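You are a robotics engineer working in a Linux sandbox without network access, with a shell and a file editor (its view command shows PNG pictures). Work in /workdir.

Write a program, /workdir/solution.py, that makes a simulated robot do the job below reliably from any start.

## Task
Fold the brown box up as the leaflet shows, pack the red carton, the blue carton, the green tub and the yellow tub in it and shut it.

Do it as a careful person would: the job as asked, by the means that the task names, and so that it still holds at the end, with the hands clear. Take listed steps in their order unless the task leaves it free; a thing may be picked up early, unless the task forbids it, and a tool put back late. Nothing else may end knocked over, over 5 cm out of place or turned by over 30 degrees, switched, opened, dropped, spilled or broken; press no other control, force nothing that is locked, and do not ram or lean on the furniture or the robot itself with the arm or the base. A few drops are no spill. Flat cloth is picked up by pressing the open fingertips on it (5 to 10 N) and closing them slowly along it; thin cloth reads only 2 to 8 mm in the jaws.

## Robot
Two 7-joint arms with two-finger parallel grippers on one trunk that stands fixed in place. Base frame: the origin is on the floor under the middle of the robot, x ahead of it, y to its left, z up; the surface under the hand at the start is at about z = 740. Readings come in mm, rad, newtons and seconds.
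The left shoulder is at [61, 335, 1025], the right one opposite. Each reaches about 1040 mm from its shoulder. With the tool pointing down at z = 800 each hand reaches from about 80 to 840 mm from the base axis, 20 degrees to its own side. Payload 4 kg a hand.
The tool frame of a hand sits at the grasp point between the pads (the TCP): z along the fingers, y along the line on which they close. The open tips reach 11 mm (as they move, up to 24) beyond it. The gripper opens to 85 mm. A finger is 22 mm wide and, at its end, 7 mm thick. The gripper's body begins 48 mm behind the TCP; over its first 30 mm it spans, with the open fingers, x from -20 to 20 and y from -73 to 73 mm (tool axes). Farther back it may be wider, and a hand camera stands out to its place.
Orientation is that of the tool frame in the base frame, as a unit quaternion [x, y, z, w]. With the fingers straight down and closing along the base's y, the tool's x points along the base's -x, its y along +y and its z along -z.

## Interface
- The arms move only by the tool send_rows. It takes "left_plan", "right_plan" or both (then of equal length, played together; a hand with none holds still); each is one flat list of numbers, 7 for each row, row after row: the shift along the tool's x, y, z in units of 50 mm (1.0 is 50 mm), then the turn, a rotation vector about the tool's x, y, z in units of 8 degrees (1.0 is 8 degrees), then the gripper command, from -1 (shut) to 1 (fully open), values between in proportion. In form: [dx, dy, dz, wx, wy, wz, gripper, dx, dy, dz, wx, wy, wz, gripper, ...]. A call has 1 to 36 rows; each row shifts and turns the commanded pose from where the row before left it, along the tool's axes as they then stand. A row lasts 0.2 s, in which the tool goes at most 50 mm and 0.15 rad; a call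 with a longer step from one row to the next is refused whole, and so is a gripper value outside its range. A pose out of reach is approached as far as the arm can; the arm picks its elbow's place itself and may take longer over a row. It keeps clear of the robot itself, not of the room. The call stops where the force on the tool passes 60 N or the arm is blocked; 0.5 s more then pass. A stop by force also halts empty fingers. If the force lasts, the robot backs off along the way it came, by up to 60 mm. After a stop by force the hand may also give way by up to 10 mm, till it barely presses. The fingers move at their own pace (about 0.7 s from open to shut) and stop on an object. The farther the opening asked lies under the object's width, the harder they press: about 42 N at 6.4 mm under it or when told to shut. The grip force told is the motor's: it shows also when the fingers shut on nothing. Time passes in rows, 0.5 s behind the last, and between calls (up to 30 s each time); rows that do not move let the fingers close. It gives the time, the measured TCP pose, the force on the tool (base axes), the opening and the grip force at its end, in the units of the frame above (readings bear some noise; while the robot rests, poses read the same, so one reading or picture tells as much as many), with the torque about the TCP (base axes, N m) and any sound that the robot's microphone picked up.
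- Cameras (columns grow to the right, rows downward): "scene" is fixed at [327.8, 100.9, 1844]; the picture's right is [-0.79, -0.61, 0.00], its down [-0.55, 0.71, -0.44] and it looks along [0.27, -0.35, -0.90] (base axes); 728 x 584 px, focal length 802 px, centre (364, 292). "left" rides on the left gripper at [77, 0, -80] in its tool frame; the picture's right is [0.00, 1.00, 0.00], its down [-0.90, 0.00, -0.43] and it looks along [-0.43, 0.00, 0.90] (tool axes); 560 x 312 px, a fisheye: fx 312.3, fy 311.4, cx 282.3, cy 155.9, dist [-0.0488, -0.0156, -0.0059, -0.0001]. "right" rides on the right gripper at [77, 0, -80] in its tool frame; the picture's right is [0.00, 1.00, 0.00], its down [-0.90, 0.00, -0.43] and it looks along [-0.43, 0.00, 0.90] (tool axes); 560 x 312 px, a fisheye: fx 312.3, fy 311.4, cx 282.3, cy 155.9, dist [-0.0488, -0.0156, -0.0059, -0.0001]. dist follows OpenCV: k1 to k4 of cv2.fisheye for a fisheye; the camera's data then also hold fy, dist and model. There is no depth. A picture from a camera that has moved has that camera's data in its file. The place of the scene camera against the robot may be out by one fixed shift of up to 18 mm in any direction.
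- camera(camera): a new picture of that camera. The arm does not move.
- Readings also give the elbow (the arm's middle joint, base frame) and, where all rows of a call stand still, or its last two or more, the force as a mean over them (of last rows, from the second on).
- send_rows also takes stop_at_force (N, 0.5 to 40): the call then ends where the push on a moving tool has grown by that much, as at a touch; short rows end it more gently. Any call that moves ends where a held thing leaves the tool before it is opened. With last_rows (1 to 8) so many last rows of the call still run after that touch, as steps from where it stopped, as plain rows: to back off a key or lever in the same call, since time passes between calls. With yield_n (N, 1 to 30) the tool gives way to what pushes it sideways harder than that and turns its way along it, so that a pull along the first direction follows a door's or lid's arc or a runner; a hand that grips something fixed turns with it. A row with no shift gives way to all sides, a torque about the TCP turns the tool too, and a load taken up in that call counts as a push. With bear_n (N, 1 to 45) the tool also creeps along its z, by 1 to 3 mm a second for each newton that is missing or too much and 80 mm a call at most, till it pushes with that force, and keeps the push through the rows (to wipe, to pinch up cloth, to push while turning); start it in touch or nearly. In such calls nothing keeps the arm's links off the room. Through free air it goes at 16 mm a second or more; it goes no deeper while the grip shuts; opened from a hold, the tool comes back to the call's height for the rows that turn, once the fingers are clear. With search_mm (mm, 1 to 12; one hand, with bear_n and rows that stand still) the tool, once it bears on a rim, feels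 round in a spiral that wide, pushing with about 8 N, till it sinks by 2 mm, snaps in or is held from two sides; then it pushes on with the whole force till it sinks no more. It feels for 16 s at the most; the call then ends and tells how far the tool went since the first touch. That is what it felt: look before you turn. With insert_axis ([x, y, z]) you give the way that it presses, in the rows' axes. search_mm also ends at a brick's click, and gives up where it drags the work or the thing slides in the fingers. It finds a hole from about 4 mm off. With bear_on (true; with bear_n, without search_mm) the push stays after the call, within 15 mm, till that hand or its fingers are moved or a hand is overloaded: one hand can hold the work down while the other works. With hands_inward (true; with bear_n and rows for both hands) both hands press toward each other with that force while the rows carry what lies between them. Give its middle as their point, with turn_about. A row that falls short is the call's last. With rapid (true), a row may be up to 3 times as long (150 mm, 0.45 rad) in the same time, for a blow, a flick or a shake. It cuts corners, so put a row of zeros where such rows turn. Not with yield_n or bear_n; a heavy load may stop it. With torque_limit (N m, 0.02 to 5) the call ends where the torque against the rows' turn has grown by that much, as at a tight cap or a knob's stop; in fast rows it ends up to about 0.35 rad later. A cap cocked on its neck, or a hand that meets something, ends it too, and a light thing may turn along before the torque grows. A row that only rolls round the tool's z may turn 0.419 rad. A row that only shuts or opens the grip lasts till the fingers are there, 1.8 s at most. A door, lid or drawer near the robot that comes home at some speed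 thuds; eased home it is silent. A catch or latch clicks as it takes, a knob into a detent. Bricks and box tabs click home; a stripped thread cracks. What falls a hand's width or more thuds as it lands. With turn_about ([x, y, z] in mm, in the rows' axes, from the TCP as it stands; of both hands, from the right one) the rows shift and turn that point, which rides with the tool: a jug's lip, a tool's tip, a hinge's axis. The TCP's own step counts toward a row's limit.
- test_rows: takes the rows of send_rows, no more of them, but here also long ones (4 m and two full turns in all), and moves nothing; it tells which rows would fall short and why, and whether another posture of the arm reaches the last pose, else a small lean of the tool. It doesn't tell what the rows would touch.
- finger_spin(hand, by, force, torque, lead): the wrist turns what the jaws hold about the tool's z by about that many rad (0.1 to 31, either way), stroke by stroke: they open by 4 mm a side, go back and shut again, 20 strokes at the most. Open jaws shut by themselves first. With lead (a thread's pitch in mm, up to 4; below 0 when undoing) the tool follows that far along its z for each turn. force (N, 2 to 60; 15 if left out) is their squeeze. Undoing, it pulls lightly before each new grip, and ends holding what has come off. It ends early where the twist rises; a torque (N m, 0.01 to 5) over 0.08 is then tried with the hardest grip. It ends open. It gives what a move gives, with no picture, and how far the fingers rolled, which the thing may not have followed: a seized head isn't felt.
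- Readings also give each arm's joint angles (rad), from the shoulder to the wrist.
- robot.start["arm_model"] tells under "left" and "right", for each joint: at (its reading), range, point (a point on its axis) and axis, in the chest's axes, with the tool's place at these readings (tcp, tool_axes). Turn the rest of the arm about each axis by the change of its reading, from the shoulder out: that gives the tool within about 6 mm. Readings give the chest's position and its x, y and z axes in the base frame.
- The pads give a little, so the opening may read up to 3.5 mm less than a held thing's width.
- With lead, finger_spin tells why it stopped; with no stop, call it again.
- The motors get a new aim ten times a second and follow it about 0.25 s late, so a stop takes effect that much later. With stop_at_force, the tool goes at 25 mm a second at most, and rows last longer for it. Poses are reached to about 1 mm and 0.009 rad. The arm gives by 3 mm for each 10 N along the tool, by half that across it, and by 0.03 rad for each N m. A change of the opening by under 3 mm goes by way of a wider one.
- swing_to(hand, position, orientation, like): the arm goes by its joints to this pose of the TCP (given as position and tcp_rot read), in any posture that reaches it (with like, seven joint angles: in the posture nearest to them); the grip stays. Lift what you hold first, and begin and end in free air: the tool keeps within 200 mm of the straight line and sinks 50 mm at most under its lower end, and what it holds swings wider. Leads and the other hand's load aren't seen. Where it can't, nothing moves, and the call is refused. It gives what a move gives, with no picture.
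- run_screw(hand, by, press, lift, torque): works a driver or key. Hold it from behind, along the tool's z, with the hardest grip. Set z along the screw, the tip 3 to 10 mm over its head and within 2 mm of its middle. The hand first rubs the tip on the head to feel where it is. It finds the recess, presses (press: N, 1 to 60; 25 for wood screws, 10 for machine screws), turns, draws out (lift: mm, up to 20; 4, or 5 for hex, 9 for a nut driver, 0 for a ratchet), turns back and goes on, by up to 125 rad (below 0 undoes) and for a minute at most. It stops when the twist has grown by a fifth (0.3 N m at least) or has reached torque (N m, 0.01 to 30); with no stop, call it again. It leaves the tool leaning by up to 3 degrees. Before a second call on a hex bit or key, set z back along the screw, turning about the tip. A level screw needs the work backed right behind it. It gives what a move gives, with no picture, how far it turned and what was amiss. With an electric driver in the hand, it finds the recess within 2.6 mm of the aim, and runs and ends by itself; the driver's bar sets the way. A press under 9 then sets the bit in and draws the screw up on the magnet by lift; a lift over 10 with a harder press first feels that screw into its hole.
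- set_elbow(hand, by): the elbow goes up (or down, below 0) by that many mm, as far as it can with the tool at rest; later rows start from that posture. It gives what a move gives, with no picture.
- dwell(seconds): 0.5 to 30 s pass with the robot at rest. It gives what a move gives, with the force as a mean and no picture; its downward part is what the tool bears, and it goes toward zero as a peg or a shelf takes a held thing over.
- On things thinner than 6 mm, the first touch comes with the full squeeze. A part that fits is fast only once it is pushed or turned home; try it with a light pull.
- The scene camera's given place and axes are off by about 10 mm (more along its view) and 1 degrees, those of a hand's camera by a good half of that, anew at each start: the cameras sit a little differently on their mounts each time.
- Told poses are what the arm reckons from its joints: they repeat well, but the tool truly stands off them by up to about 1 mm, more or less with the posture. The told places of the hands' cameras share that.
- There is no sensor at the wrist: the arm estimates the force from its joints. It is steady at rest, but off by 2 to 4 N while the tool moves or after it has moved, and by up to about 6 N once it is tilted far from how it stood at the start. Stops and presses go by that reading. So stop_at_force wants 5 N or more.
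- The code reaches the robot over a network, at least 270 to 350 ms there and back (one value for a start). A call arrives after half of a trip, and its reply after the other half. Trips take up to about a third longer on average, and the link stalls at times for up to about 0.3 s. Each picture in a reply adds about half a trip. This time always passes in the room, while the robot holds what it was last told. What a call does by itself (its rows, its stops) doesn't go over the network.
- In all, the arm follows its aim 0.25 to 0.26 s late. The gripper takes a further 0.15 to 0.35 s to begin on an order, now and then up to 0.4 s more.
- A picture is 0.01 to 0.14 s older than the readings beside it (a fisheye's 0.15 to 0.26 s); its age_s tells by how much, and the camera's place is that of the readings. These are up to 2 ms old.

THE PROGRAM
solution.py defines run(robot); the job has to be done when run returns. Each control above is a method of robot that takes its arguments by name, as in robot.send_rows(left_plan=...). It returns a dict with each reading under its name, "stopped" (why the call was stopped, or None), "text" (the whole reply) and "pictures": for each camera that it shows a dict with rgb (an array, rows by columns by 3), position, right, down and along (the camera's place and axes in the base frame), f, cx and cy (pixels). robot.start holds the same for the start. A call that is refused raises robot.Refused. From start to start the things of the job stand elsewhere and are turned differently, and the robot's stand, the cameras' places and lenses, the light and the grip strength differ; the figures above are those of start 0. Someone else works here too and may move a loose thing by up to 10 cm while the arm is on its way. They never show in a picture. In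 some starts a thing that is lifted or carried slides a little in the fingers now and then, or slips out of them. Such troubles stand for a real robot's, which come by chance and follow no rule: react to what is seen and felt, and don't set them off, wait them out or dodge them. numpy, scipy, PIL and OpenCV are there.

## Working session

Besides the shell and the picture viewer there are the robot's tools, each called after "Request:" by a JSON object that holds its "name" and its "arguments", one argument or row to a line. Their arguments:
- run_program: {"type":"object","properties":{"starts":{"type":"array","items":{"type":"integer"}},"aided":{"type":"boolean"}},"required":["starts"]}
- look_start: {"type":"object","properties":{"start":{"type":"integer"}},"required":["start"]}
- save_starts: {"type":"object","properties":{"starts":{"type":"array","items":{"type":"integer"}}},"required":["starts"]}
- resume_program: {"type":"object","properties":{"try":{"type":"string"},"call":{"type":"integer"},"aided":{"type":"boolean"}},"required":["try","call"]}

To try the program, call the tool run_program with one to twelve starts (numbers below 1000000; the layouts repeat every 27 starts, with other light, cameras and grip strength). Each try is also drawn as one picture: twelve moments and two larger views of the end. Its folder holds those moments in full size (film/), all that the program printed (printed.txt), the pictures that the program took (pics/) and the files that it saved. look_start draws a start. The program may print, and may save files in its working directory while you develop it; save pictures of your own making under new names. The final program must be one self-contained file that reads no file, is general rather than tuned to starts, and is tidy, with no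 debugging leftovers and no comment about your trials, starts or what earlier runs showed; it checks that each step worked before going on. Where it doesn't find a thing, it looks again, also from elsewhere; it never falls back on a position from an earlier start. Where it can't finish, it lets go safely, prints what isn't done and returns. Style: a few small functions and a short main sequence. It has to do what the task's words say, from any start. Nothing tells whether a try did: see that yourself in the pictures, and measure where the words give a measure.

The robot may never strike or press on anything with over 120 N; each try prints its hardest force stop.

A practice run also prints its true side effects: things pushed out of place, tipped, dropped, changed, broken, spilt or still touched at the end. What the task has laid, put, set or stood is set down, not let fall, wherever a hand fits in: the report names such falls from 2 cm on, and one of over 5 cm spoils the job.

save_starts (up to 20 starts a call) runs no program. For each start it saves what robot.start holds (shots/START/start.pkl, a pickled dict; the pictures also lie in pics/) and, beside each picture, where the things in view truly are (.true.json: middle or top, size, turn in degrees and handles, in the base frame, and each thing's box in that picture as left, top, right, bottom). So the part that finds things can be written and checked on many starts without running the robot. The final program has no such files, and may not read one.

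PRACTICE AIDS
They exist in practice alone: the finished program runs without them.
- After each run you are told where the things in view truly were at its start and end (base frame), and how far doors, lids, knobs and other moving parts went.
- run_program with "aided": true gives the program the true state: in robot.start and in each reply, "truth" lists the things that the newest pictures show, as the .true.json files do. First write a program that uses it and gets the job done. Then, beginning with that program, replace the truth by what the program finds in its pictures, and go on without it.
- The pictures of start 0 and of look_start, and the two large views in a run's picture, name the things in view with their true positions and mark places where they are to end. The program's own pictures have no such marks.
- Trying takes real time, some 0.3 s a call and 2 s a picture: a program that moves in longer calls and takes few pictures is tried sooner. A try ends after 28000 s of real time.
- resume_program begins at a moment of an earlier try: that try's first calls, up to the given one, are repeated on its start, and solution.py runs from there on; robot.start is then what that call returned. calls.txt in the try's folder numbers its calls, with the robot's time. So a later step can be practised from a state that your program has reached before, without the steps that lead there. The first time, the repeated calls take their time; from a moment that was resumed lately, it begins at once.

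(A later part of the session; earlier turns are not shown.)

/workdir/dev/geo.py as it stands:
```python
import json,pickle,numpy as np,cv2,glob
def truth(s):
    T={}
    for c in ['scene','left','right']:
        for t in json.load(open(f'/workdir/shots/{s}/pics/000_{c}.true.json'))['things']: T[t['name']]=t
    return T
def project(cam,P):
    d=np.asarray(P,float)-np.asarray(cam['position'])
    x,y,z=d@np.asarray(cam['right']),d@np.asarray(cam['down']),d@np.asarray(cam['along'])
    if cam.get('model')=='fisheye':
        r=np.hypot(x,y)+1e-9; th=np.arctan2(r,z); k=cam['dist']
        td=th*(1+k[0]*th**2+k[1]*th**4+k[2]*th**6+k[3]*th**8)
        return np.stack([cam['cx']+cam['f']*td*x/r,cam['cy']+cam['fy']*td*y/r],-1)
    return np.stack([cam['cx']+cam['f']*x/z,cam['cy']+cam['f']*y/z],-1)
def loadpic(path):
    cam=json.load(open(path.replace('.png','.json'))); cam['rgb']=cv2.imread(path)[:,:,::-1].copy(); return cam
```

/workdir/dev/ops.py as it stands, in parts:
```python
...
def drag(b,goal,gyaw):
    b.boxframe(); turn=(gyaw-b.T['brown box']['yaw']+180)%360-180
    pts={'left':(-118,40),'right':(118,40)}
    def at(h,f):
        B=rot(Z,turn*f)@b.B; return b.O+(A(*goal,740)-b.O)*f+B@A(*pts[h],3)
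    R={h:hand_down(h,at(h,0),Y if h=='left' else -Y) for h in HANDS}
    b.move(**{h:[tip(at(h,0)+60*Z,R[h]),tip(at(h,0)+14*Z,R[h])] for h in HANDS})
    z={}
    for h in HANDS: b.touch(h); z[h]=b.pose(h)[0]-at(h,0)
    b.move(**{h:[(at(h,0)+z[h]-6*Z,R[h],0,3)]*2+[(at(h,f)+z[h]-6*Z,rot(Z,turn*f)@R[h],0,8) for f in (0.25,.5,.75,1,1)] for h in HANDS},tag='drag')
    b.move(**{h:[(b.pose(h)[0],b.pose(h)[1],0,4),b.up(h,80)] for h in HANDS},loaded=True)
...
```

View /workdir/v/a.png

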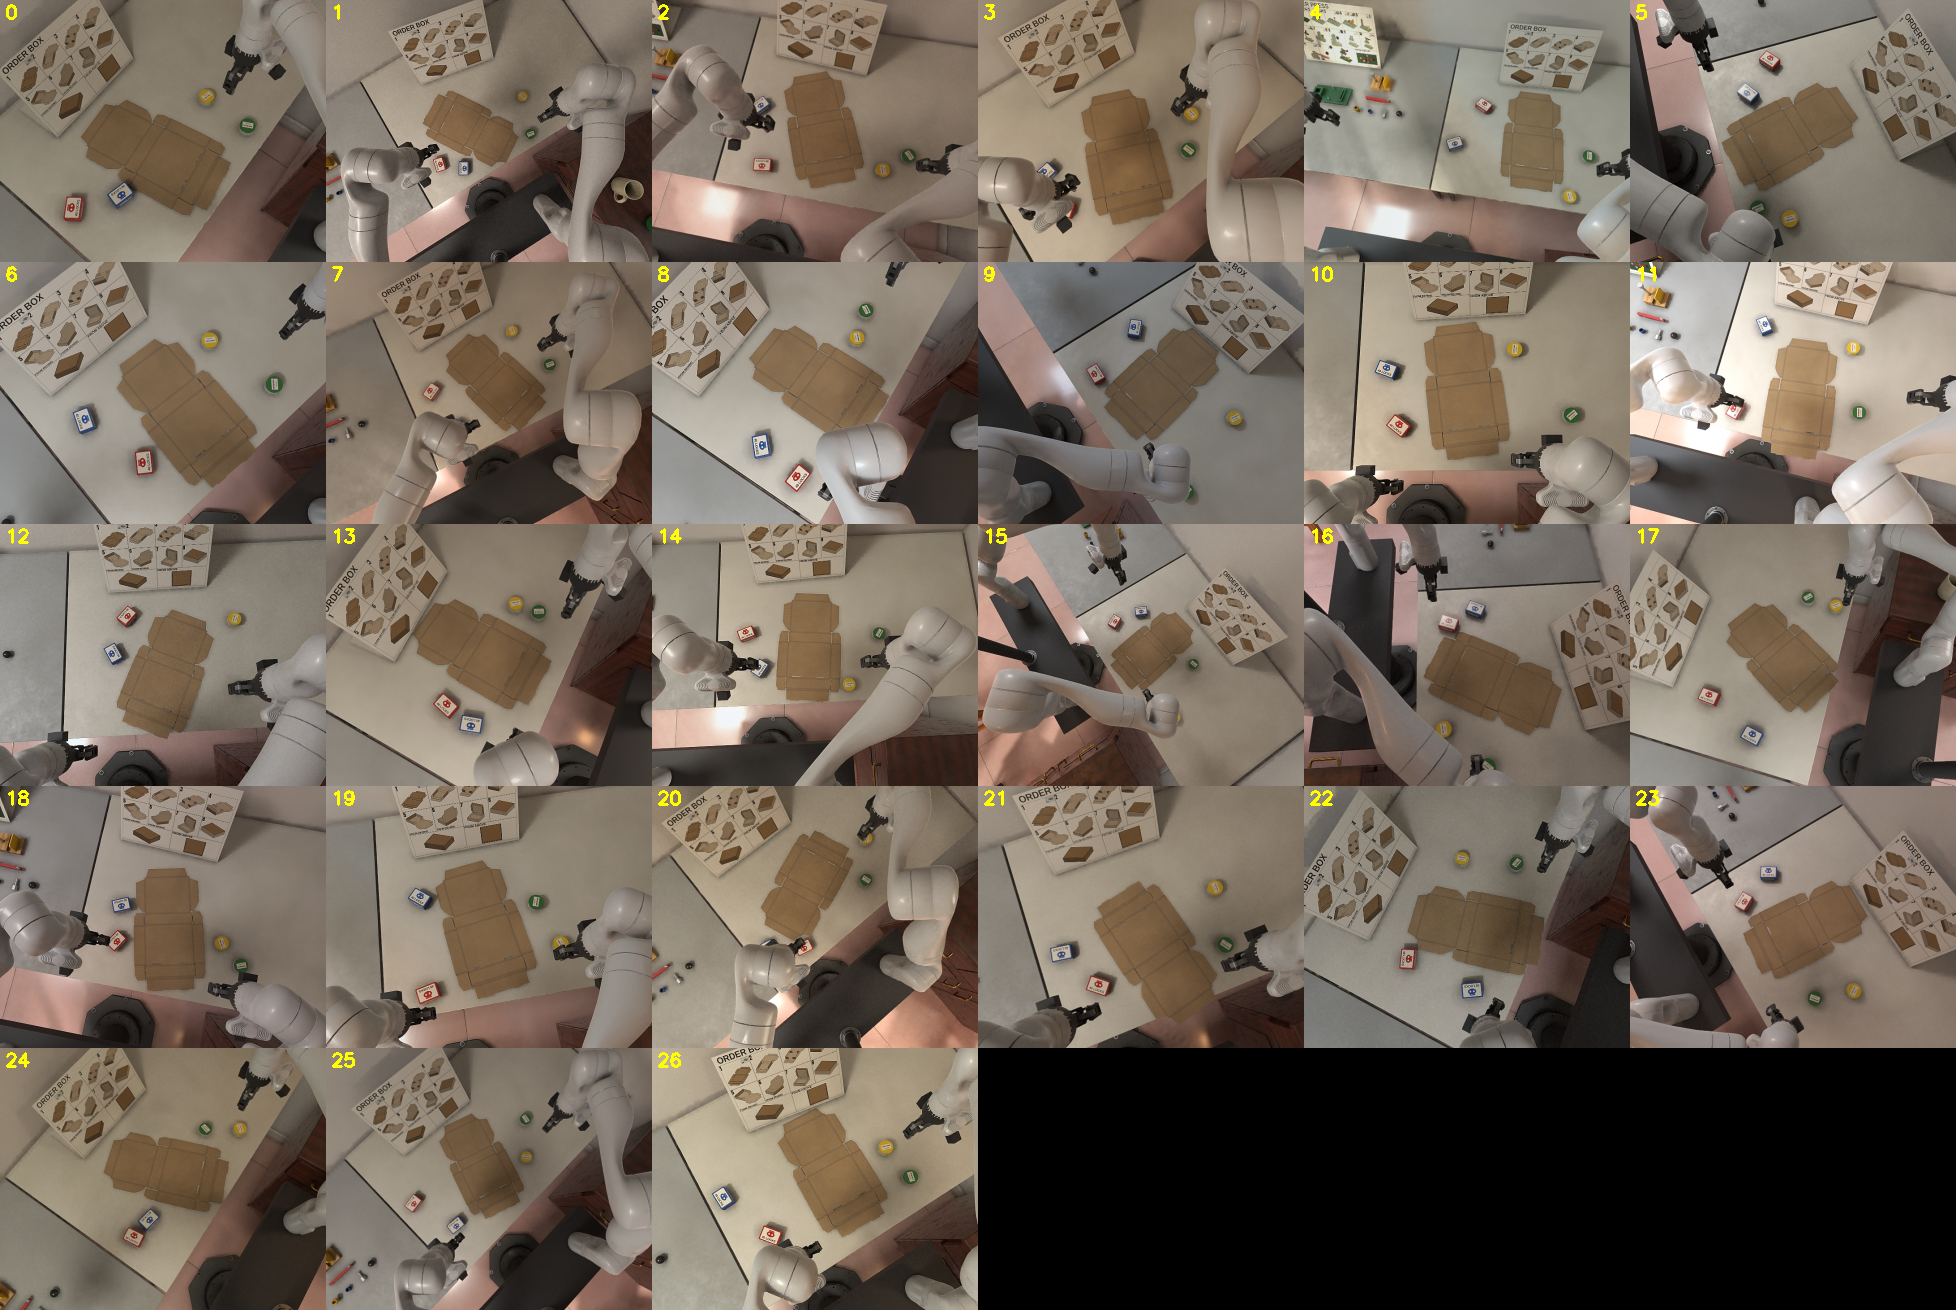

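```bash
cd /workdir/dev; python - <<'EOF'
import cv2,numpy as np
from geo import *
ims=[]
xs=np.arange(1100,200,-3.); ys=np.arange(300,-900,-3.5)
G=np.stack(np.meshgrid(xs,ys,indexing='ij'),-1); G=np.concatenate([G,np.full(G.shape[:2]+(1,),740.)],-1)
for i in range(27):
    c=loadpic(f'/workdir/shots/{i}/pics/000_scene.png'); uv=project(c,G).astype(np.float32)
    im=cv2.remap(c['rgb'][:,:,::-1],uv[...,0],uv[...,1],cv2.INTER_LINEAR)
    im=np.clip(im*(150/np.median(im[100:200,50:250][im[100:200,50:250]>0])),0,255).astype(np.uint8)
    for x in (300,400,800,900): r=int((1100-x)/3); cv2.line(im,(0,r),(12,r),(0,255,255),1); cv2.line(im,(100,r),(112,r),(0,255,255),1);cv2.line(im,(180,r),(192,r),(0,255,255),1)
    for y in (0,100,-800): q=int((300-y)/3.5); cv2.line(im,(q,180),(q,192),(255,0,0),1)
    cv2.putText(im,str(i),(5,18),0,0.6,(0,255,255),2); ims.append(im)
ims+=[ims[0]*0]*3
cv2.imwrite('/workdir/v/a.png',np.vstack([np.hstack(ims[i:i+6]) for i in range(0,30,6)]))
EOF
```

```text
(no output)
```

View /workdir/v/a.png

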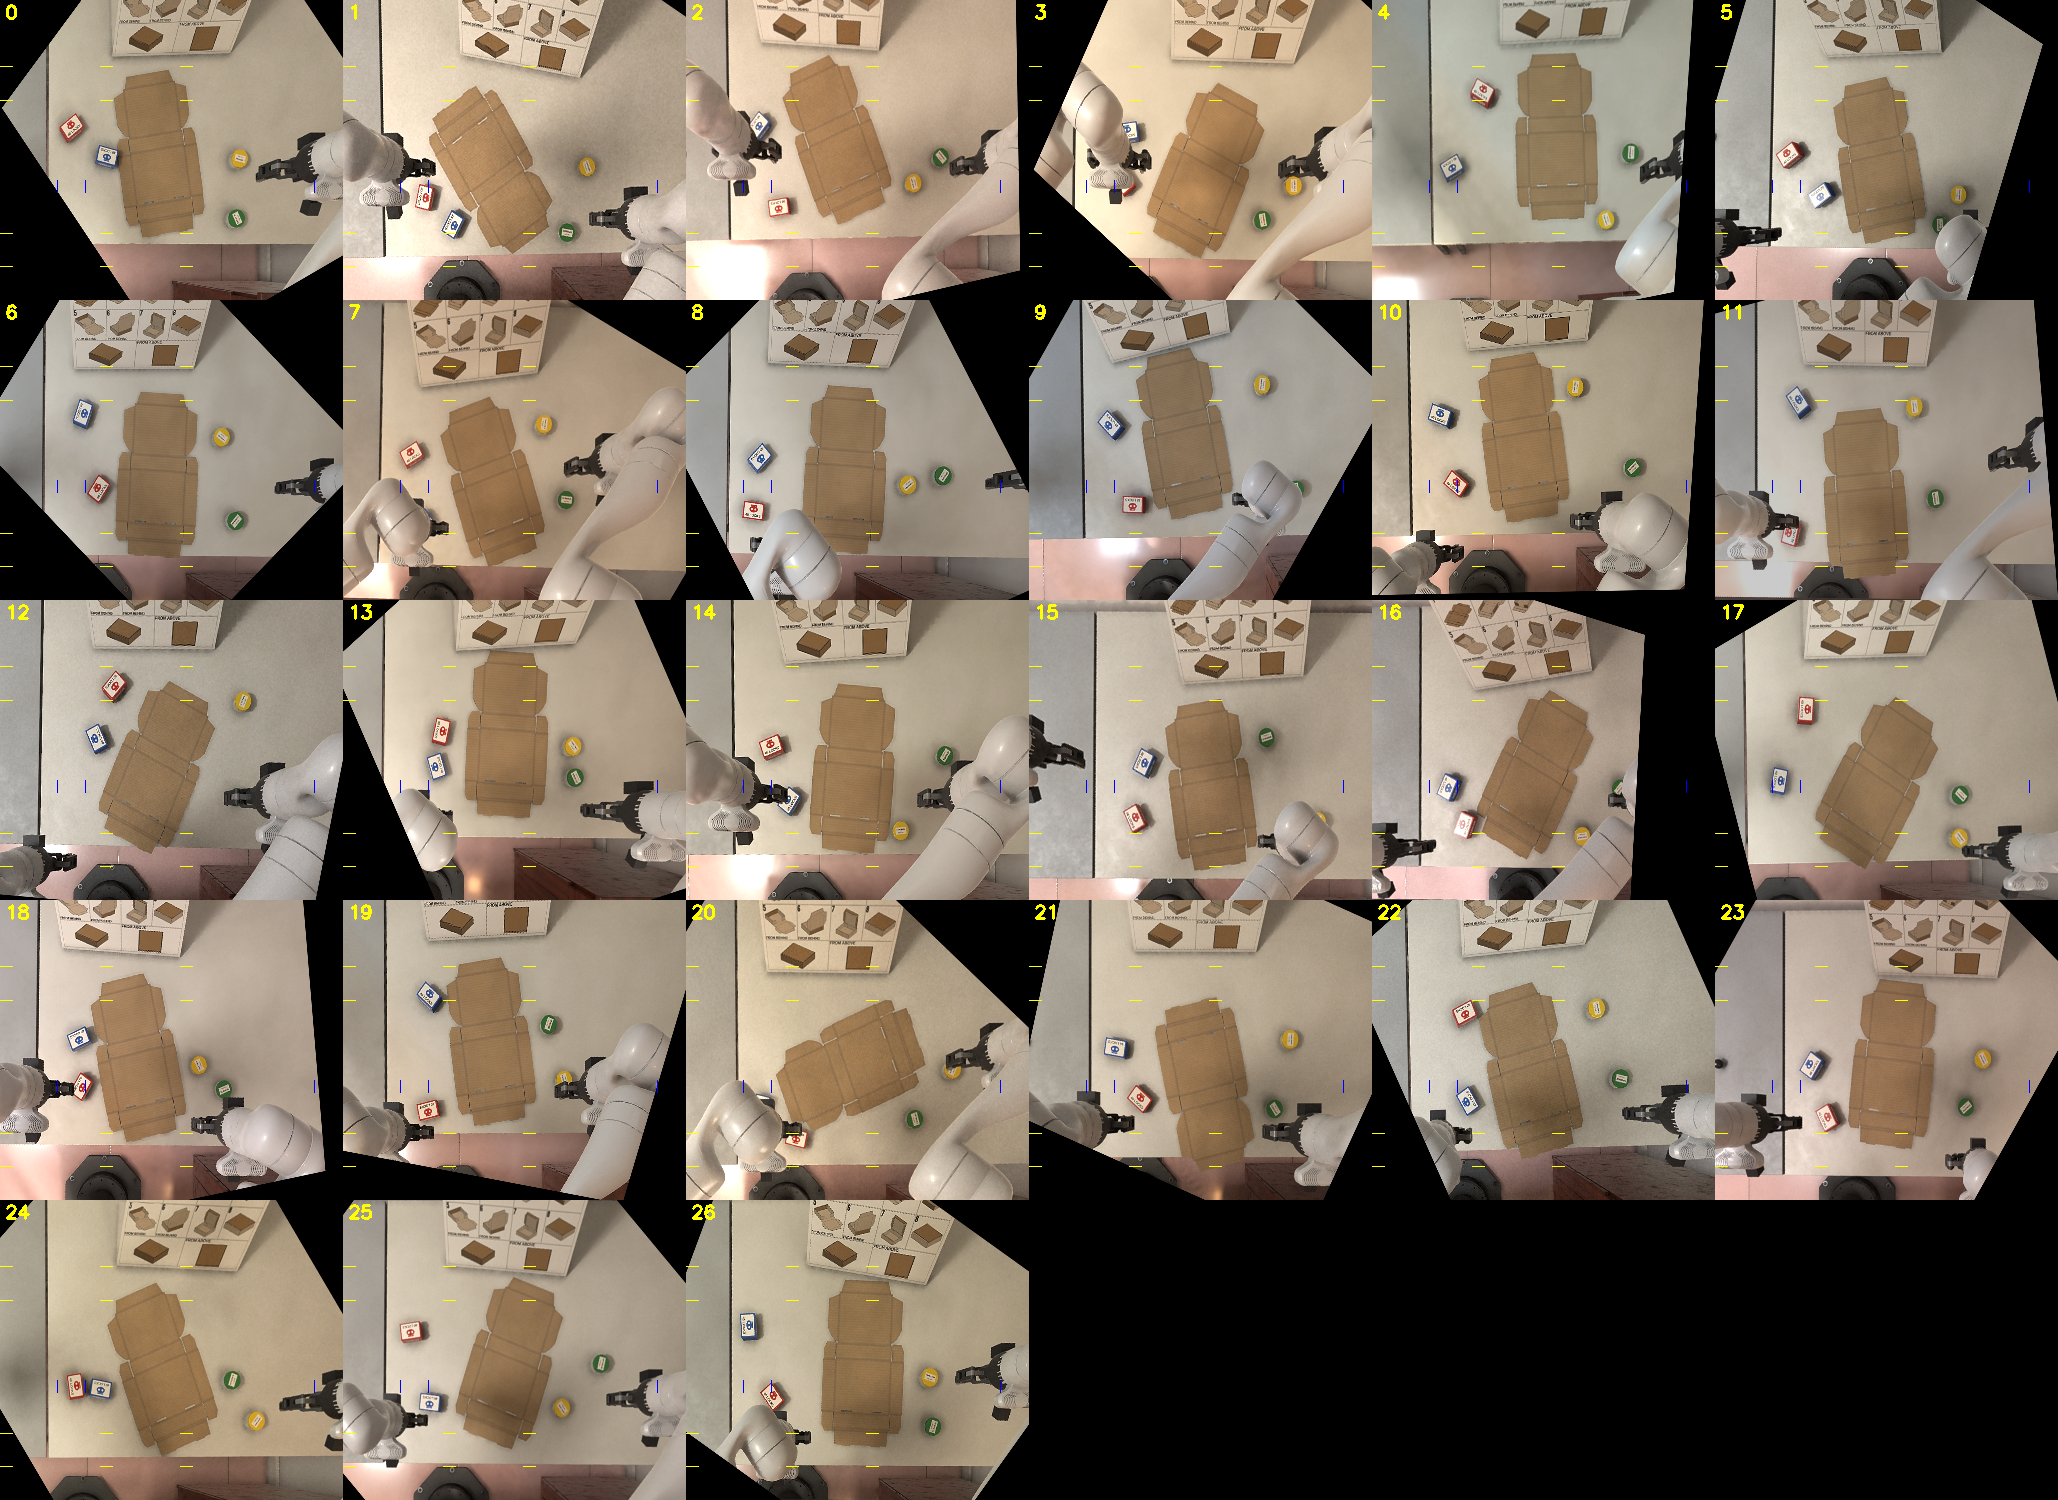

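```bash
cd /workdir/dev; python - <<'EOF'
import cv2,numpy as np
from geo import *
a=cv2.imread('/workdir/shots/1/pics/000_scene.png')[0:220,100:420]; b=cv2.imread('/workdir/shots/15/pics/000_scene.png')[90:310,408:728]
cv2.imwrite('/workdir/v/b.png',cv2.resize(np.hstack([a,b]),None,fx=3,fy=3,interpolation=cv2.INTER_CUBIC))
fs=[f'/workdir/runs/029_start0/pics/{n}.png' for n in '035_left 042_left 054_left 063_right 074_right 084_right 102_left 109_left 128_left'.split()]+[f'/workdir/runs/045_start0/pics/{n}.png' for n in '166_right 174_right 182_right 192_left 216_right 221_right 260_right 262_right 284_left'.split()]
ims=[]
for f in fs:
    im=cv2.imread(f); g=min(2.5,110/max(im.mean(),1)); im=np.clip(im*max(g,1),0,255).astype(np.uint8); cv2.putText(im,f.split('/')[-1][:-4],(5,18),0,0.6,(0,255,255),1); ims.append(im)
cv2.imwrite('/workdir/v/a.png',np.vstack([np.hstack(ims[i:i+3]) for i in range(0,18,3)]))
EOF
```

```text
(no output)
```

View /workdir/v/a.png

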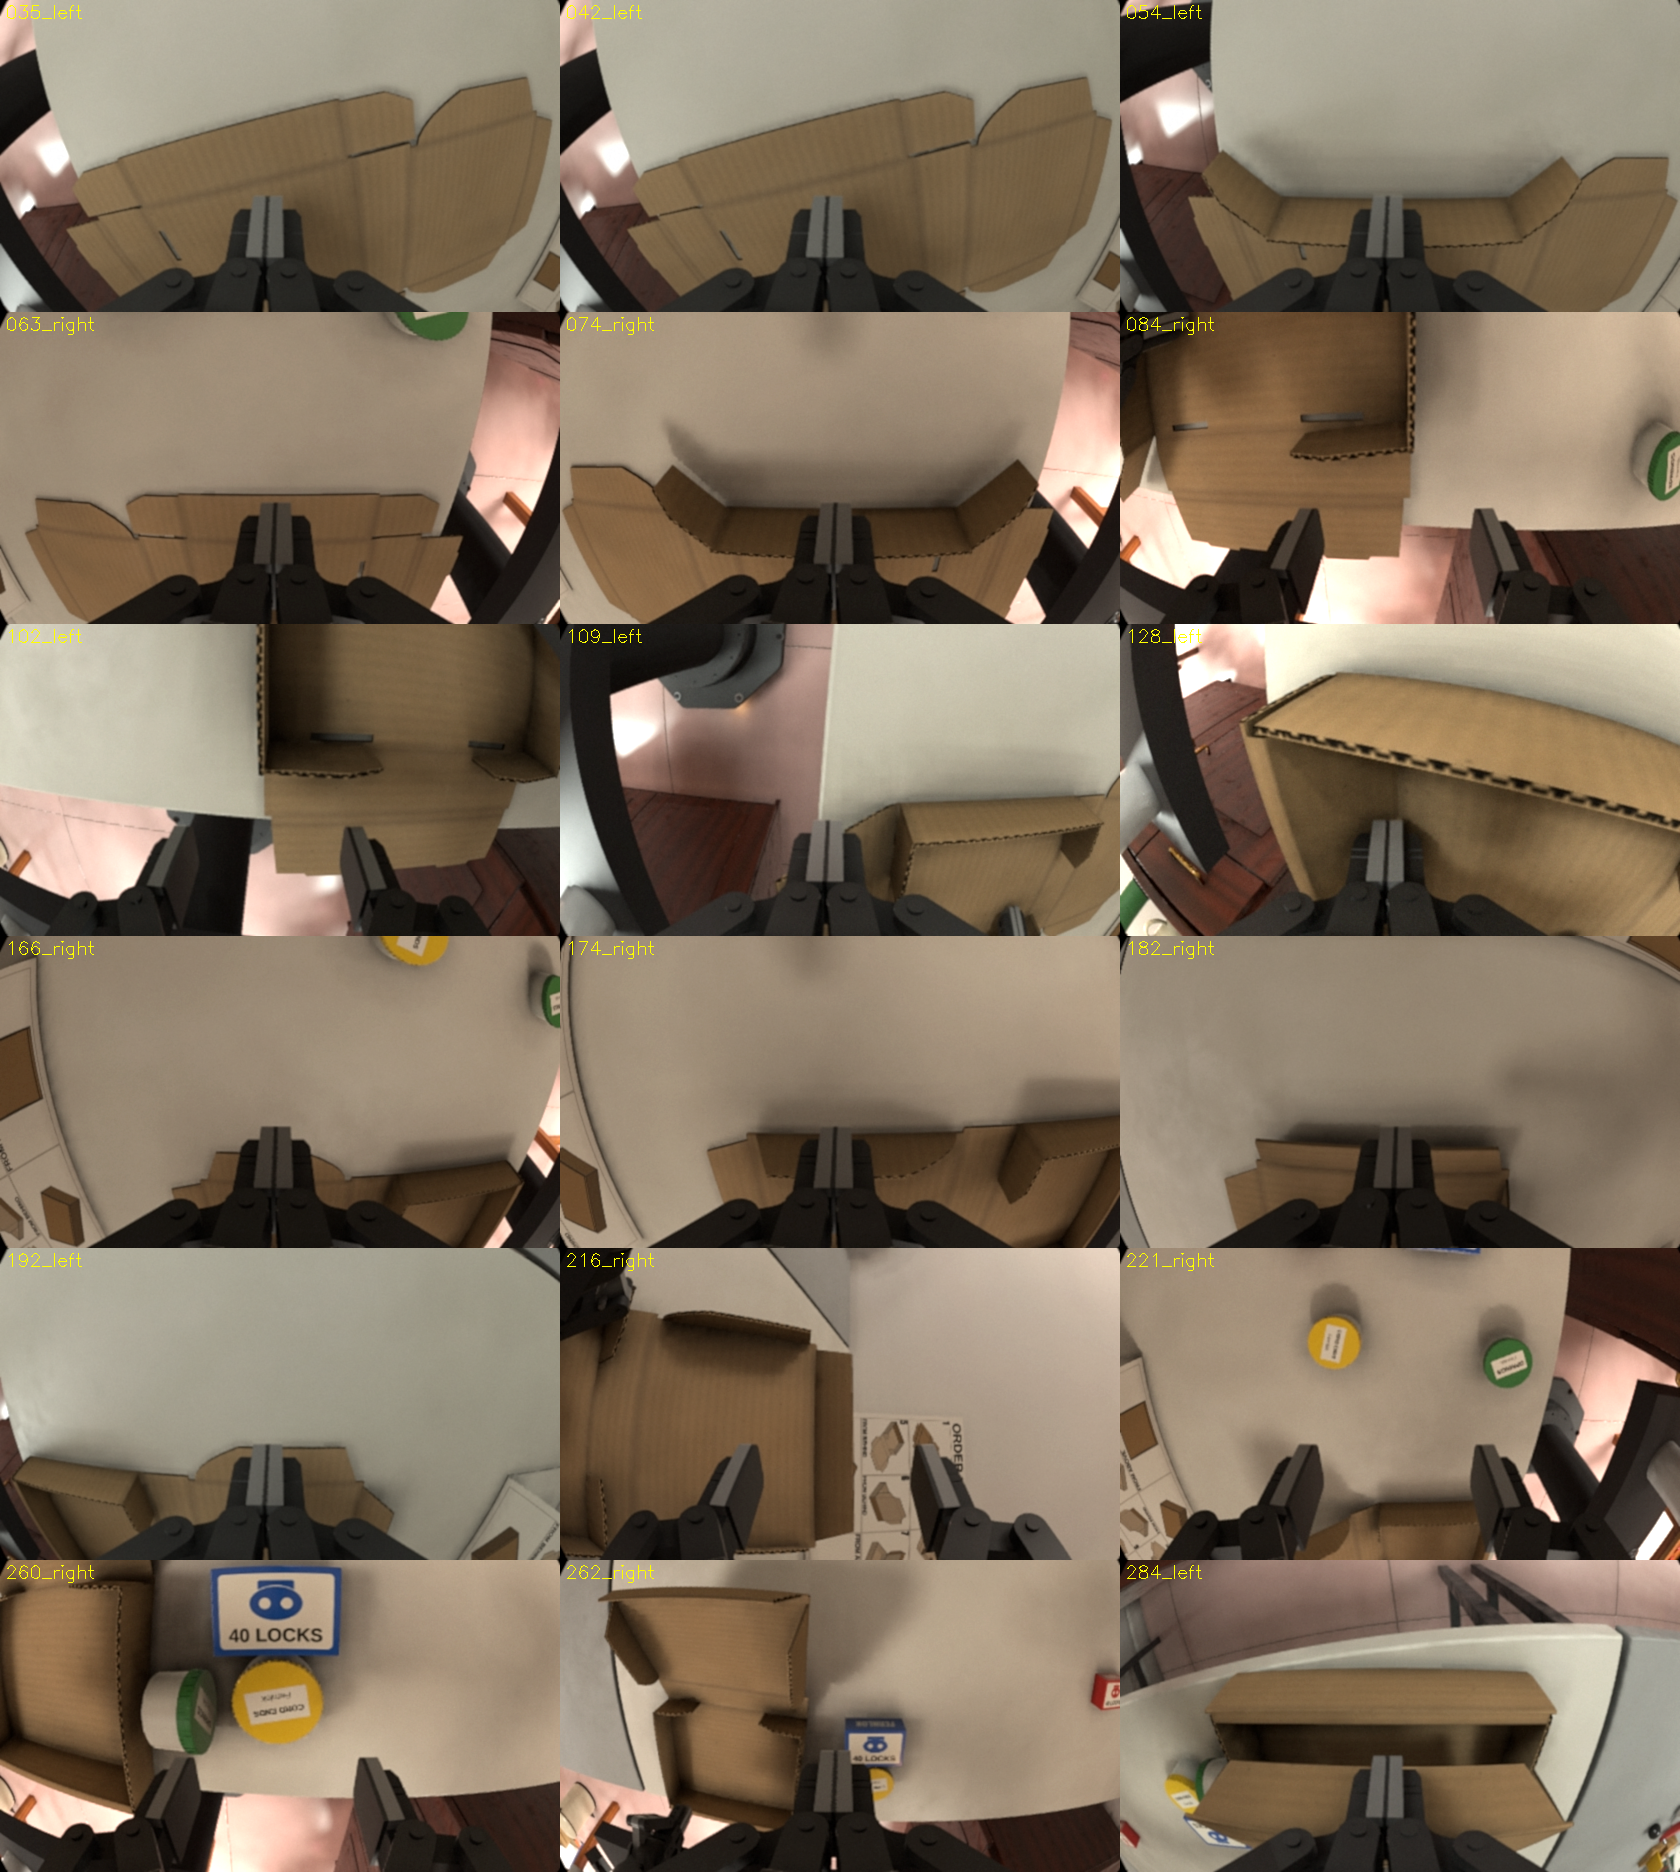

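View /workdir/v/b.png

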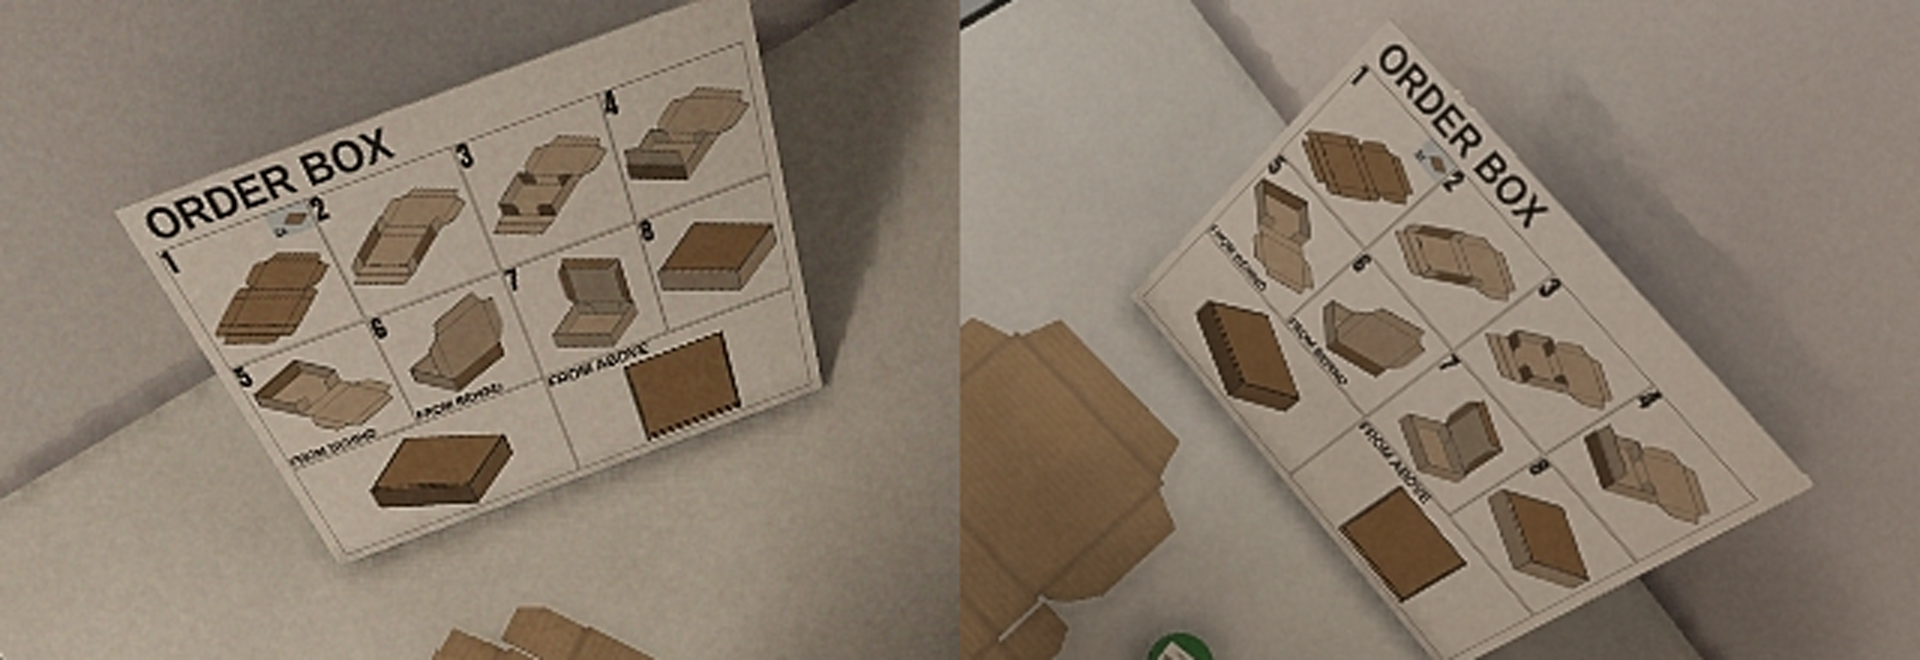

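```bash
cd /workdir/dev; python - <<'EOF'
import cv2,numpy as np
from geo import *
from scipy.optimize import least_squares
for s,px in ((15,[(465.3,189),(569.7,311.7),(692,251),(552.3,96.7)]),(1,[(100+343/3,565/3),(100+823/3,386/3),(100+740/3,-40/3),(100+115/3,210/3)])):
    c=loadpic(f'/workdir/shots/{s}/pics/000_scene.png')
    def P(q):
        x,y,a,t,W,H=q; e=np.array([np.sin(a),-np.cos(a),0]); f=np.array([np.cos(a)*np.cos(t),np.sin(a)*np.cos(t),np.sin(t)]); o=np.array([x,y,740])
        return np.array([o-e*W/2,o+e*W/2,o+e*W/2+f*H,o-e*W/2+f*H])
    r=least_squares(lambda q:(project(c,P(q))-px).ravel(),[900,-300,0,.8,420,400]); print(r.x.round(2),np.degrees(r.x[3]),r.fun.round(1))
# chroma stats
def feat(rgb):
    L=np.log(rgb.astype(np.float32)+4); return L[...,1]-L[...,2], L[...,0]-L[...,1]
rows=[]
for i in range(27):
    c=loadpic(f'/workdir/shots/{i}/pics/000_scene.png'); T=truth(i); b=T['brown box']; a=np.radians(b['yaw']); B=np.array([[np.cos(a),-np.sin(a),0],[np.sin(a),np.cos(a),0],[0,0,1]])
    def col(Ps):
        uv=project(c,np.array(Ps)).round().astype(int); ok=(uv[:,0]>=0)&(uv[:,0]<728)&(uv[:,1]>=0)&(uv[:,1]<584); uv=uv[ok]; return np.median(c['rgb'][uv[:,1],uv[:,0]],0)
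    O=np.array(b['centre']); card=col([O+B@[u,v,0] for u in range(-60,61,10) for v in range(-60,250,10)]); tab=col([O+B@[u,v,0] for u in (-200,-190,-180,180,190,200) for v in range(-60,250,10)]); fl=col([[x,y,740] for x in (230,240) for y in range(-400,100,10)])
    print(i,card,tab,fl,'gb,rg card-table',np.round(np.subtract(feat(card),feat(tab)),2),'table',np.round(feat(tab),2),'floor-table',np.round(np.subtract(feat(fl),feat(tab)),2))
EOF
```

```text
[ 8.6327e+02 -4.4792e+02  6.0000e-02  1.0600e+00  4.1610e+02  3.0399e+02] 60.815602197828504 [ 1.2  0.  -0.2  1.2 -0.2 -0.6 -0.5 -0.3]
[ 9.0129e+02 -3.2140e+02 -1.4000e-01  1.0600e+00  4.2237e+02  3.0992e+02] 60.68004314528065 [ 1.2  1.4 -0.1 -1.8  0.2  1.7 -1.  -1.4]
0 [109.  87.  60.] [137. 127. 111.] [91. 69. 60.] gb,rg card-table [0.22 0.14] table [0.13 0.07] floor-table [0.   0.19]
1 [126.  98.  69.] [135.5 122.  108.5] [60.  52.5 47. ] gb,rg card-table [0.22 0.14] table [0.11 0.1 ] floor-table [-0.01  0.02]
2 [116.  87.  59.] [143. 128. 110.] [95.  69.5 61. ] gb,rg card-table [0.22 0.17] table [0.15 0.11] floor-table [-0.02  0.19]
3 [116.  87.  57.] [131.  115.   94.5] [123.  90.  76.] gb,rg card-table [0.21 0.15] table [0.19 0.13] floor-table [-0.03  0.17]
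4 [125. 106.  78.] [155.5 156.  144.5] [150.5 119.5 104. ] gb,rg card-table [0.22 0.16] table [ 0.07 -0.  ] floor-table [0.06 0.23]
5 [115.  94.  68.] [143. 137. 125.] [57. 56. 54.] gb,rg card-table [0.22 0.15] table [0.09 0.04] floor-table [-0.06 -0.03]
6 [121.  98.  72.] [153. 146. 136.] [81. 62. 56.] gb,rg card-table [0.23 0.16] table [0.07 0.05] floor-table [0.03 0.21]
7 [111.  83.  55.] [140.5 124.  104. ] [69.5 50.  42. ] gb,rg card-table [0.22 0.16] table [0.17 0.12] floor-table [-0.01  0.19]
8 [136. 110.  80.] [168.  161.5 153. ] [162.5 150.5 142. ] gb,rg card-table [0.25 0.17] table [0.05 0.04] floor-table [0.   0.04]
9 [99. 83. 63.] [128. 125. 119.] [112.5 107.  104. ] gb,rg card-table [0.21 0.15] table [0.05 0.02] floor-table [-0.02  0.03]
10 [136. 107.  74.] [172. 155. 135.] [64. 47. 37.] gb,rg card-table [0.22 0.13] table [0.13 0.1 ] floor-table [0.08 0.19]
11 [172. 140. 102.] [219.5 207.  191. ] [132.5  96.   85.5] gb,rg card-table [0.23 0.14] table [0.08 0.06] floor-table [0.03 0.25]
12 [122.  99.  72.] [145.5 139.  129. ] [61.  56.  53.5] gb,rg card-table [0.23 0.16] table [0.07 0.04] floor-table [-0.03  0.04]
13 [118.  92.  63.] [145. 132. 114.] [53.5 50.  42. ] gb,rg card-table [0.22 0.15] table [0.14 0.09] floor-table [ 0.02 -0.03]
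14 [134. 104.  71.] [160.  149.  129.5] [111.   82.5  71.5] gb,rg card-table [0.23 0.18] table [0.14 0.07] floor-table [-0.    0.22]
15 [114.  90.  63.] [134. 123. 109.] [115.   85.5  74. ] gb,rg card-table [0.22 0.14] table [0.12 0.08] floor-table [0.02 0.2 ]
16 [99. 76. 54.] [127.  114.  102.5] [121. 113. 109.] gb,rg card-table [0.22 0.15] table [0.1 0.1] floor-table [-0.07 -0.04]
17 [121.  97.  70.] [154. 145. 131.] [81. 62. 58.] gb,rg card-table [0.21 0.15] table [0.1  0.06] floor-table [-0.04  0.19]
18 [114.  89.  64.] [141. 130. 119.] [54.5 41.  37. ] gb,rg card-table [0.23 0.16] table [0.09 0.08] floor-table [0.01 0.18]
19 [123.  97.  68.] [149.  138.5 124. ] [93.  66.5 56.5] gb,rg card-table [0.23 0.16] table [0.11 0.07] floor-table [0.05 0.25]
20 [127.  97.  65.] [161. 145. 122.] [69. 60. 49.] gb,rg card-table [0.21 0.16] table [0.17 0.1 ] floor-table [0.02 0.03]
21 [116.  90.  61.] [147.  135.5 118. ] [86. 63. 51.] gb,rg card-table [0.23 0.16] table [0.13 0.08] floor-table [0.06 0.22]
22 [105.  86.  62.] [134. 129. 118.] [50.  35.  34.5] gb,rg card-table [0.22 0.15] table [0.09 0.04] floor-table [-0.07  0.29]
23 [121.  92.  66.] [153.  138.  126.5] [55.5 49.  48. ] gb,rg card-table [0.23 0.16] table [0.08 0.1 ] floor-table [-0.07  0.02]
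24 [115.  89.  58.] [143.  130.5 108. ] [68.5 50.5 43. ] gb,rg card-table [0.22 0.16] table [0.18 0.09] floor-table [-0.04  0.2 ]
25 [111.  87.  61.] [144.  133.5 118. ] [65.5 51.  46. ] gb,rg card-table [0.22 0.16] table [0.12 0.07] floor-table [-0.02  0.16]
26 [139. 110.  74.] [184.  171.5 144.5] [59.  45.  39.5] gb,rg card-table [0.21 0.16] table [0.17 0.07] floor-table [-0.05  0.18]
```

```bash
cd /workdir/dev; for r in 029 032 033 035; do echo "== $r"; sed -n '/^def run/,$p' ../runs/${r}_start0/solution.py; done; echo; grep -v "^#.*seen: *(" ../runs/029_start0/printed.txt | cut -c1-200 | head -70; echo ....; cut -c1-230 ../runs/032_start0/printed.txt; echo ....;  cut -c1-230 ../runs/035_start0/printed.txt | head -12; diff <(sed -n '/^def roll/,/^def release/p' ../runs/032_start0/solution.py) <(sed -n '/^def roll/,/^def release/p' ops.py)
```

```text
== 029
def run(robot):
    b=Bot(robot,23); b.quiet=True
    b.see('scene'); b.boxframe()
    hold(b,'right',45,0); b.see('left'); b.boxframe(); crease(b,'left',(-96.5,0),(-1,0),45,170,dwell=1,deep=12,wait=26)
    leave(b,'right'); hold(b,'left',-45,0); b.see('right'); b.boxframe(); crease(b,'right',(96.5,0),(1,0),45,170,dwell=1,deep=12,wait=26)
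    ear(b,1,1); ear(b,1,-1,24)
    leave(b,'left'); hold(b,'right',25,45); b.see('left'); b.boxframe()
    ear(b,-1,1); ear(b,-1,-1,24); b.see('scene'); b.boxframe()
    front_up(b); b.boxframe(); roll(b); b.see('scene')
== 032
def run(robot):
    b=Bot(robot,81); b.quiet=True; b.only=('wall',)
    b.see('left'); b.boxframe()
    at=roll(b,u=45,ends=[(-51,17,-20),(-53,9,-20)])
    b.shift['right']=A(0,0,0); b.press('left',30); print(b.force('left'),b.loc('left'))
    release(b,'right'); b.shown={}; b.see('left'); pinch(b)
    b.shift['left']=A(0,0,0); release(b,'left'); b.shown={}; b.only=(); b.see('left','scene')
== 033
def run(robot):
    b=Bot(robot,110); b.quiet=True
    b.see('scene'); b.boxframe(); seat(b)
    slide(b,'left',0,10,A(-38,28,0)); b.see('left'); b.boxframe()
    hold(b,'left',-35,205); b.see('scene','right'); b.boxframe(); crease(b,'right',(92.5,215),(1,0),36.5,160,dwell=6)
    crease(b,'right',(45,279.5),(0,1),37.5,175,pre=16,dwell=1,deep=6,wait=20)
    leave(b,'left',200); hold(b,'right',35,205); b.see('scene','left'); b.boxframe(); crease(b,'left',(-92.5,215),(-1,0),36.5,160,dwell=6)
    leave(b,'right',200); b.see('scene')
== 035
def run(robot):
    b=Bot(robot,110); b.quiet=True
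    b.see('scene'); b.boxframe(); park(b,'right'); seat(b)
    slide(b,'left',0,10,A(-42,30,0)); b.see('left'); b.boxframe()
    b.quiet=False
    h='left'; u,v=-35,205; s=-1; lean=20
    R=leaned(h,b.P(u,v,0),b.D(s,0,0),b.D(-s*sind(lean),0,-cosd(lean))); print(R[:,2]*100,R[:,0]*100)
    b.mv(h,[tip(b.P(u,v,75),R),tip(b.P(u,v,16),R)]); print(b.last['text']); b.touch(h); print(b.last['text']); b.press(h,42); print(b.last['text'])
    b.shift[h]=b.force(h)*[.8,.8,0]; b.press(h,42,shift=b.shift[h]); print(b.last['text']); b.see('scene','left')

hold [-0.2  0.8 41.6]
#34 t=95.7 crease | l e[ 2.2  0.2 16.2] 1d w0 Fl[-5  6 25] Fr[ 1 -1 42] 
#35  seen: lb_ear=-79 lf_ear=-79 l_side=161 ([521.0, -191.0, 741.0], -85.0, 0)
#37  seen: lb_ear=-44 lf_ear=-44 l_side=95 ([521.0, -191.0, 741.0], -85.0, 0)
hold [ 2.8 -2.7 38.8]
#49 t=134.3 crease Fl[ 2 -1 41] | r e[ 1.2 -0.  15.9] 1d w0 Fr[-7 -2 31] 
#50  seen: rb_ear=-79 rf_ear=-79 r_side=161 ([523.0, -192.0, 741.0], -85.0, 0)
#52  seen: rb_ear=-44 rf_ear=-44 r_side=95 ([523.0, -192.0, 741.0], -85.0, 0)
#53 t=148.0 ear Fl[ 1  1 42] | r e[ 1.   0.6 -0.7] 0d w21 Fr[0 1 1] 
#54  seen: rb_ear=155 r_side=90 ([523.0, -192.0, 741.0], -85.0, 0)
#56  seen: rb_ear=84 ([523.0, -192.0, 741.0], -85.0, 0)
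#57 t=159.0 ear Fl[ 1  0 43] | r e[-0.8  0.8  0.3] 0d w24 Fr[0 1 0] 
#58  seen: rf_ear=154 ([523.0, -192.0, 741.0], -85.0, 0)
#60  seen: rf_ear=84 ([523.0, -192.0, 741.0], -85.0, 0)
hold [ 1.2  1.6 39.9]
#68 t=187.2 ear | l e[0.7 0.1 0.5] 0d w21 Fl[ 1 -1  1] Fr[-3 -4 42] 
#69  seen: lb_ear=160 l_side=87 ([520.0, -197.0, 741.0], -85.0, 0)
#71  seen: lb_ear=87 ([520.0, -197.0, 741.0], -85.0, 0)
#72 t=198.9 ear | l e[-0.4  0.5 -0.1] 1d w24 Fl[ 2 -2  2] Fr[-3 -4 42] 
#73  seen: lf_ear=162 l_side=91 ([521.0, -197.0, 741.0], -85.0, 0)
#75  seen: lf_ear=87 ([521.0, -196.0, 741.0], -85.0, 0)
#78 t=214.4 up | l e[-1.6  6.  -3. ] 1d w0 Fl[-3  9  2] Fr[-2 -4 41] 
#79  seen: f_wall=87 i_wall=4 lf_ear=89 rf_ear=89 r_side=88 w_top=6 ([521.0, -198.0, 741.0], -84.0, 0)
#81  seen: f_wall=43 i_wall=1 lf_ear=87 rf_ear=84 w_top=1 ([521.0, -198.0, 741.0], -84.0, 0)
#83 t=224.5 roll | l e[ 1.1 -0.2 -0.5] 0d w0 Fl[-1  1  1] Fr[-2 -4 42] 
#84  seen: f_wall=90 i_wall=3 lf_ear=90 rf_ear=90 w_top=4 ([521.0, -198.0, 741.0], -84.0, 0)
#85 t=227.1 roll | l e[-2.1 -0.7 -0.2] 0d w0 Fl[-5  0  3] Fr[-2 -4 41] 
#86  seen: i_wall=12 lf_ear=98 rf_ear=98 w_top=30 ([521.0, -198.0, 741.0], -84.0, 0)
#87 t=229.5 roll | l e[ 1.  -0.9  2.5] 0d w0 Fl[-1  0  6] Fr[-1 -4 41] 
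#88  seen: w_top=70 ([521.0, -198.0, 741.0], -84.0, 0)
#89 t=232.0 roll | l e[2.7 0.  4.1] 1d w0 Fl[0 0 8] Fr[-1 -4 41] 
#90  seen: i_wall=16 lf_ear=94 rf_ear=94 r_side=91 w_top=98 ([521.0, -198.0, 741.0], -84.0, 0)
#91 t=234.2 roll | l e[5.4 1.  3.5] 1d w0 Fl[ 4 -2  5] Fr[-1 -4 42] 
#92  seen: i_wall=49 ([521.0, -198.0, 741.0], -84.0, 0)
#93 t=236.1 roll | l e[12.2  1.9  5.5] 1d w0 Fl[11  0  8] Fr[-1 -4 42] 
#94  seen: f_wall=89 i_wall=61 lf_ear=90 rf_ear=90 ([521.0, -197.0, 741.0], -84.0, 0)
#95 t=238.2 roll | l e[17.7  2.6  5.6] 2d w0 Fl[18 -3  6] Fr[-4 -2 43] 
#97 t=240.1 roll | l e[19.9  2.9  5.7] 2d w0 Fl[22 -4  4] Fr[-6 -1 44] 
#98  seen: w_top=97 ([516.0, -196.0, 741.0], -82.0, 0)
....
#82  seen: f_wall=43 ([521.0, -198.0, 741.0], -84.0, 0)
#83 t=225.8 roll | l e[3.8 0.4 5. ] 0d w0 Fl[2 0 7] Fr[-2 -4 42] 
#84  seen: f_wall=91 i_wall=34 w_top=98 ([521.0, -198.0, 741.0], -84.0, 0)
#85 t=227.8 end (-51, 17, -20) | l e[5.4 1.2 4.6] 1d w0 Fl[ 2 -1  7] Fr[-2 -4 42] 
#86  seen: f_wall=91 i_wall=48 w_top=98 ([521.0, -198.0, 741.0], -84.0, 0)
#87 t=229.7 end (-53, 9, -20) | l e[5.5 1.1 4.3] 1d w0 Fl[ 3 -1  6] Fr[-2 -4 42] 
#88  seen: f_wall=90 i_wall=57 w_top=98 ([521.0, -198.0, 741.0], -84.0, 0)
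[-0.8  7.5 30.6] [-44.1 -49.3   5.3]
#91  seen: f_wall=90 i_wall=57 w_top=98 ([521.0, -198.0, 741.0], -84.0, 0)
#92 t=237.7 over Fl[-3  7 31] | r e[ 0.2 -0.2 -0.6] 1d w66 Fr[0 1 0] 
#93  seen:  ([521.0, -198.0, 741.0], -84.0, 0)
#94 t=241.4 pinch Fl[-2  6 31] | r e[ 0.4 -0.9 -1. ] 0d w40 Fr[ 0  2 -1] 
#95  seen: f_wall=90 i_wall=57 w_top=98 ([521.0, -198.0, 741.0], -84.0, 0)
#96 t=244.1 pinch Fl[-2  6 30] | r e[ 3.  -0.4  0.3] 1d w28 Fr[3 1 0] 
#97  seen: f_wall=89 i_wall=60 w_top=97 ([521.0, -199.0, 741.0], -84.0, 0)
#98 t=246.9 pinch Fl[-2  6 30] | r e[ 1.1 -1.1  1.1] 1d w20 Fr[1 1 4] 
#99  seen: f_wall=88 i_wall=83 w_top=82 ([521.0, -199.0, 741.0], -84.0, 0)
#100 t=249.7 pinch Fl[-2  6 29] | r e[-2.3 -1.7  1.5] 1d w9 Fr[-4  0  8] 
#101  seen: f_wall=90 i_wall=109 w_top=72 ([522.0, -199.0, 741.0], -84.0, 0)
#102 t=251.9 down Fl[-2  5 28] | r e[-1.3 -1.6  5.5] 0d w9 Fr[-5  0 17] 
#103  seen: f_wall=90 i_wall=108 w_top=72 ([522.0, -199.0, 741.0], -84.0, 0)
#104 t=254.2 open Fl[-2  6 28] | r e[ 0.5 -0.6 -0.6] 0d w40 Fr[0 2 0] 
#105  seen: f_wall=90 i_wall=101 w_top=77 ([522.0, -199.0, 741.0], -84.0, 0)
#107  seen: f_wall=90 i_wall=101 w_top=78 ([522.0, -199.0, 741.0], -84.0, 0)
#110  seen: f_wall=90 i_wall=101 lb_ear=87 l_side=91 rb_ear=84 rf_ear=90 r_side=91 w_top=78 ([520.0, -198.0, 741.0], -84.0, 0)
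....
#111  seen: f_wall=90 i_wall=101 lb_ear=87 l_side=91 rb_ear=84 r_side=91 w_top=78 ([520.0, -198.0, 741.0], -84.0, 0)
#113 t=266.3 seat | l e[ 0.5 -0.6  5.5] 0d w0 Fl[-1  2  9] heard: click, click
#114  seen: i_wall=98 w_top=81 ([520.0, -199.0, 741.0], -84.0, 0)
#115 t=269.0 seat | l e[ 1.7 -0.5 18.2] 0d w0 Fl[-4  8 27] 
#116  seen: i_wall=88 lf_ear=90 w_top=91 ([520.0, -199.0, 741.0], -84.0, 0)
[-19.2 -75.2  48.2]
#118  seen:  ([520.0, -199.0, 742.0], -84.0, 0)
#119 t=278.1 slide | l e[-1.1  0.3 -0.1] 0d w0 Fl[0 1 0] 
#120  seen:  ([494.0, -180.0, 741.0], -85.0, 0)
[  5.8 -35.8 -93.2] [ -7.1  93.  -36.2]
#121 t=281.0  | l e[ 1.6 -0.1  0.3] 0d w0 Fl[ 1 -1  2] 
time_s: 281.0
```

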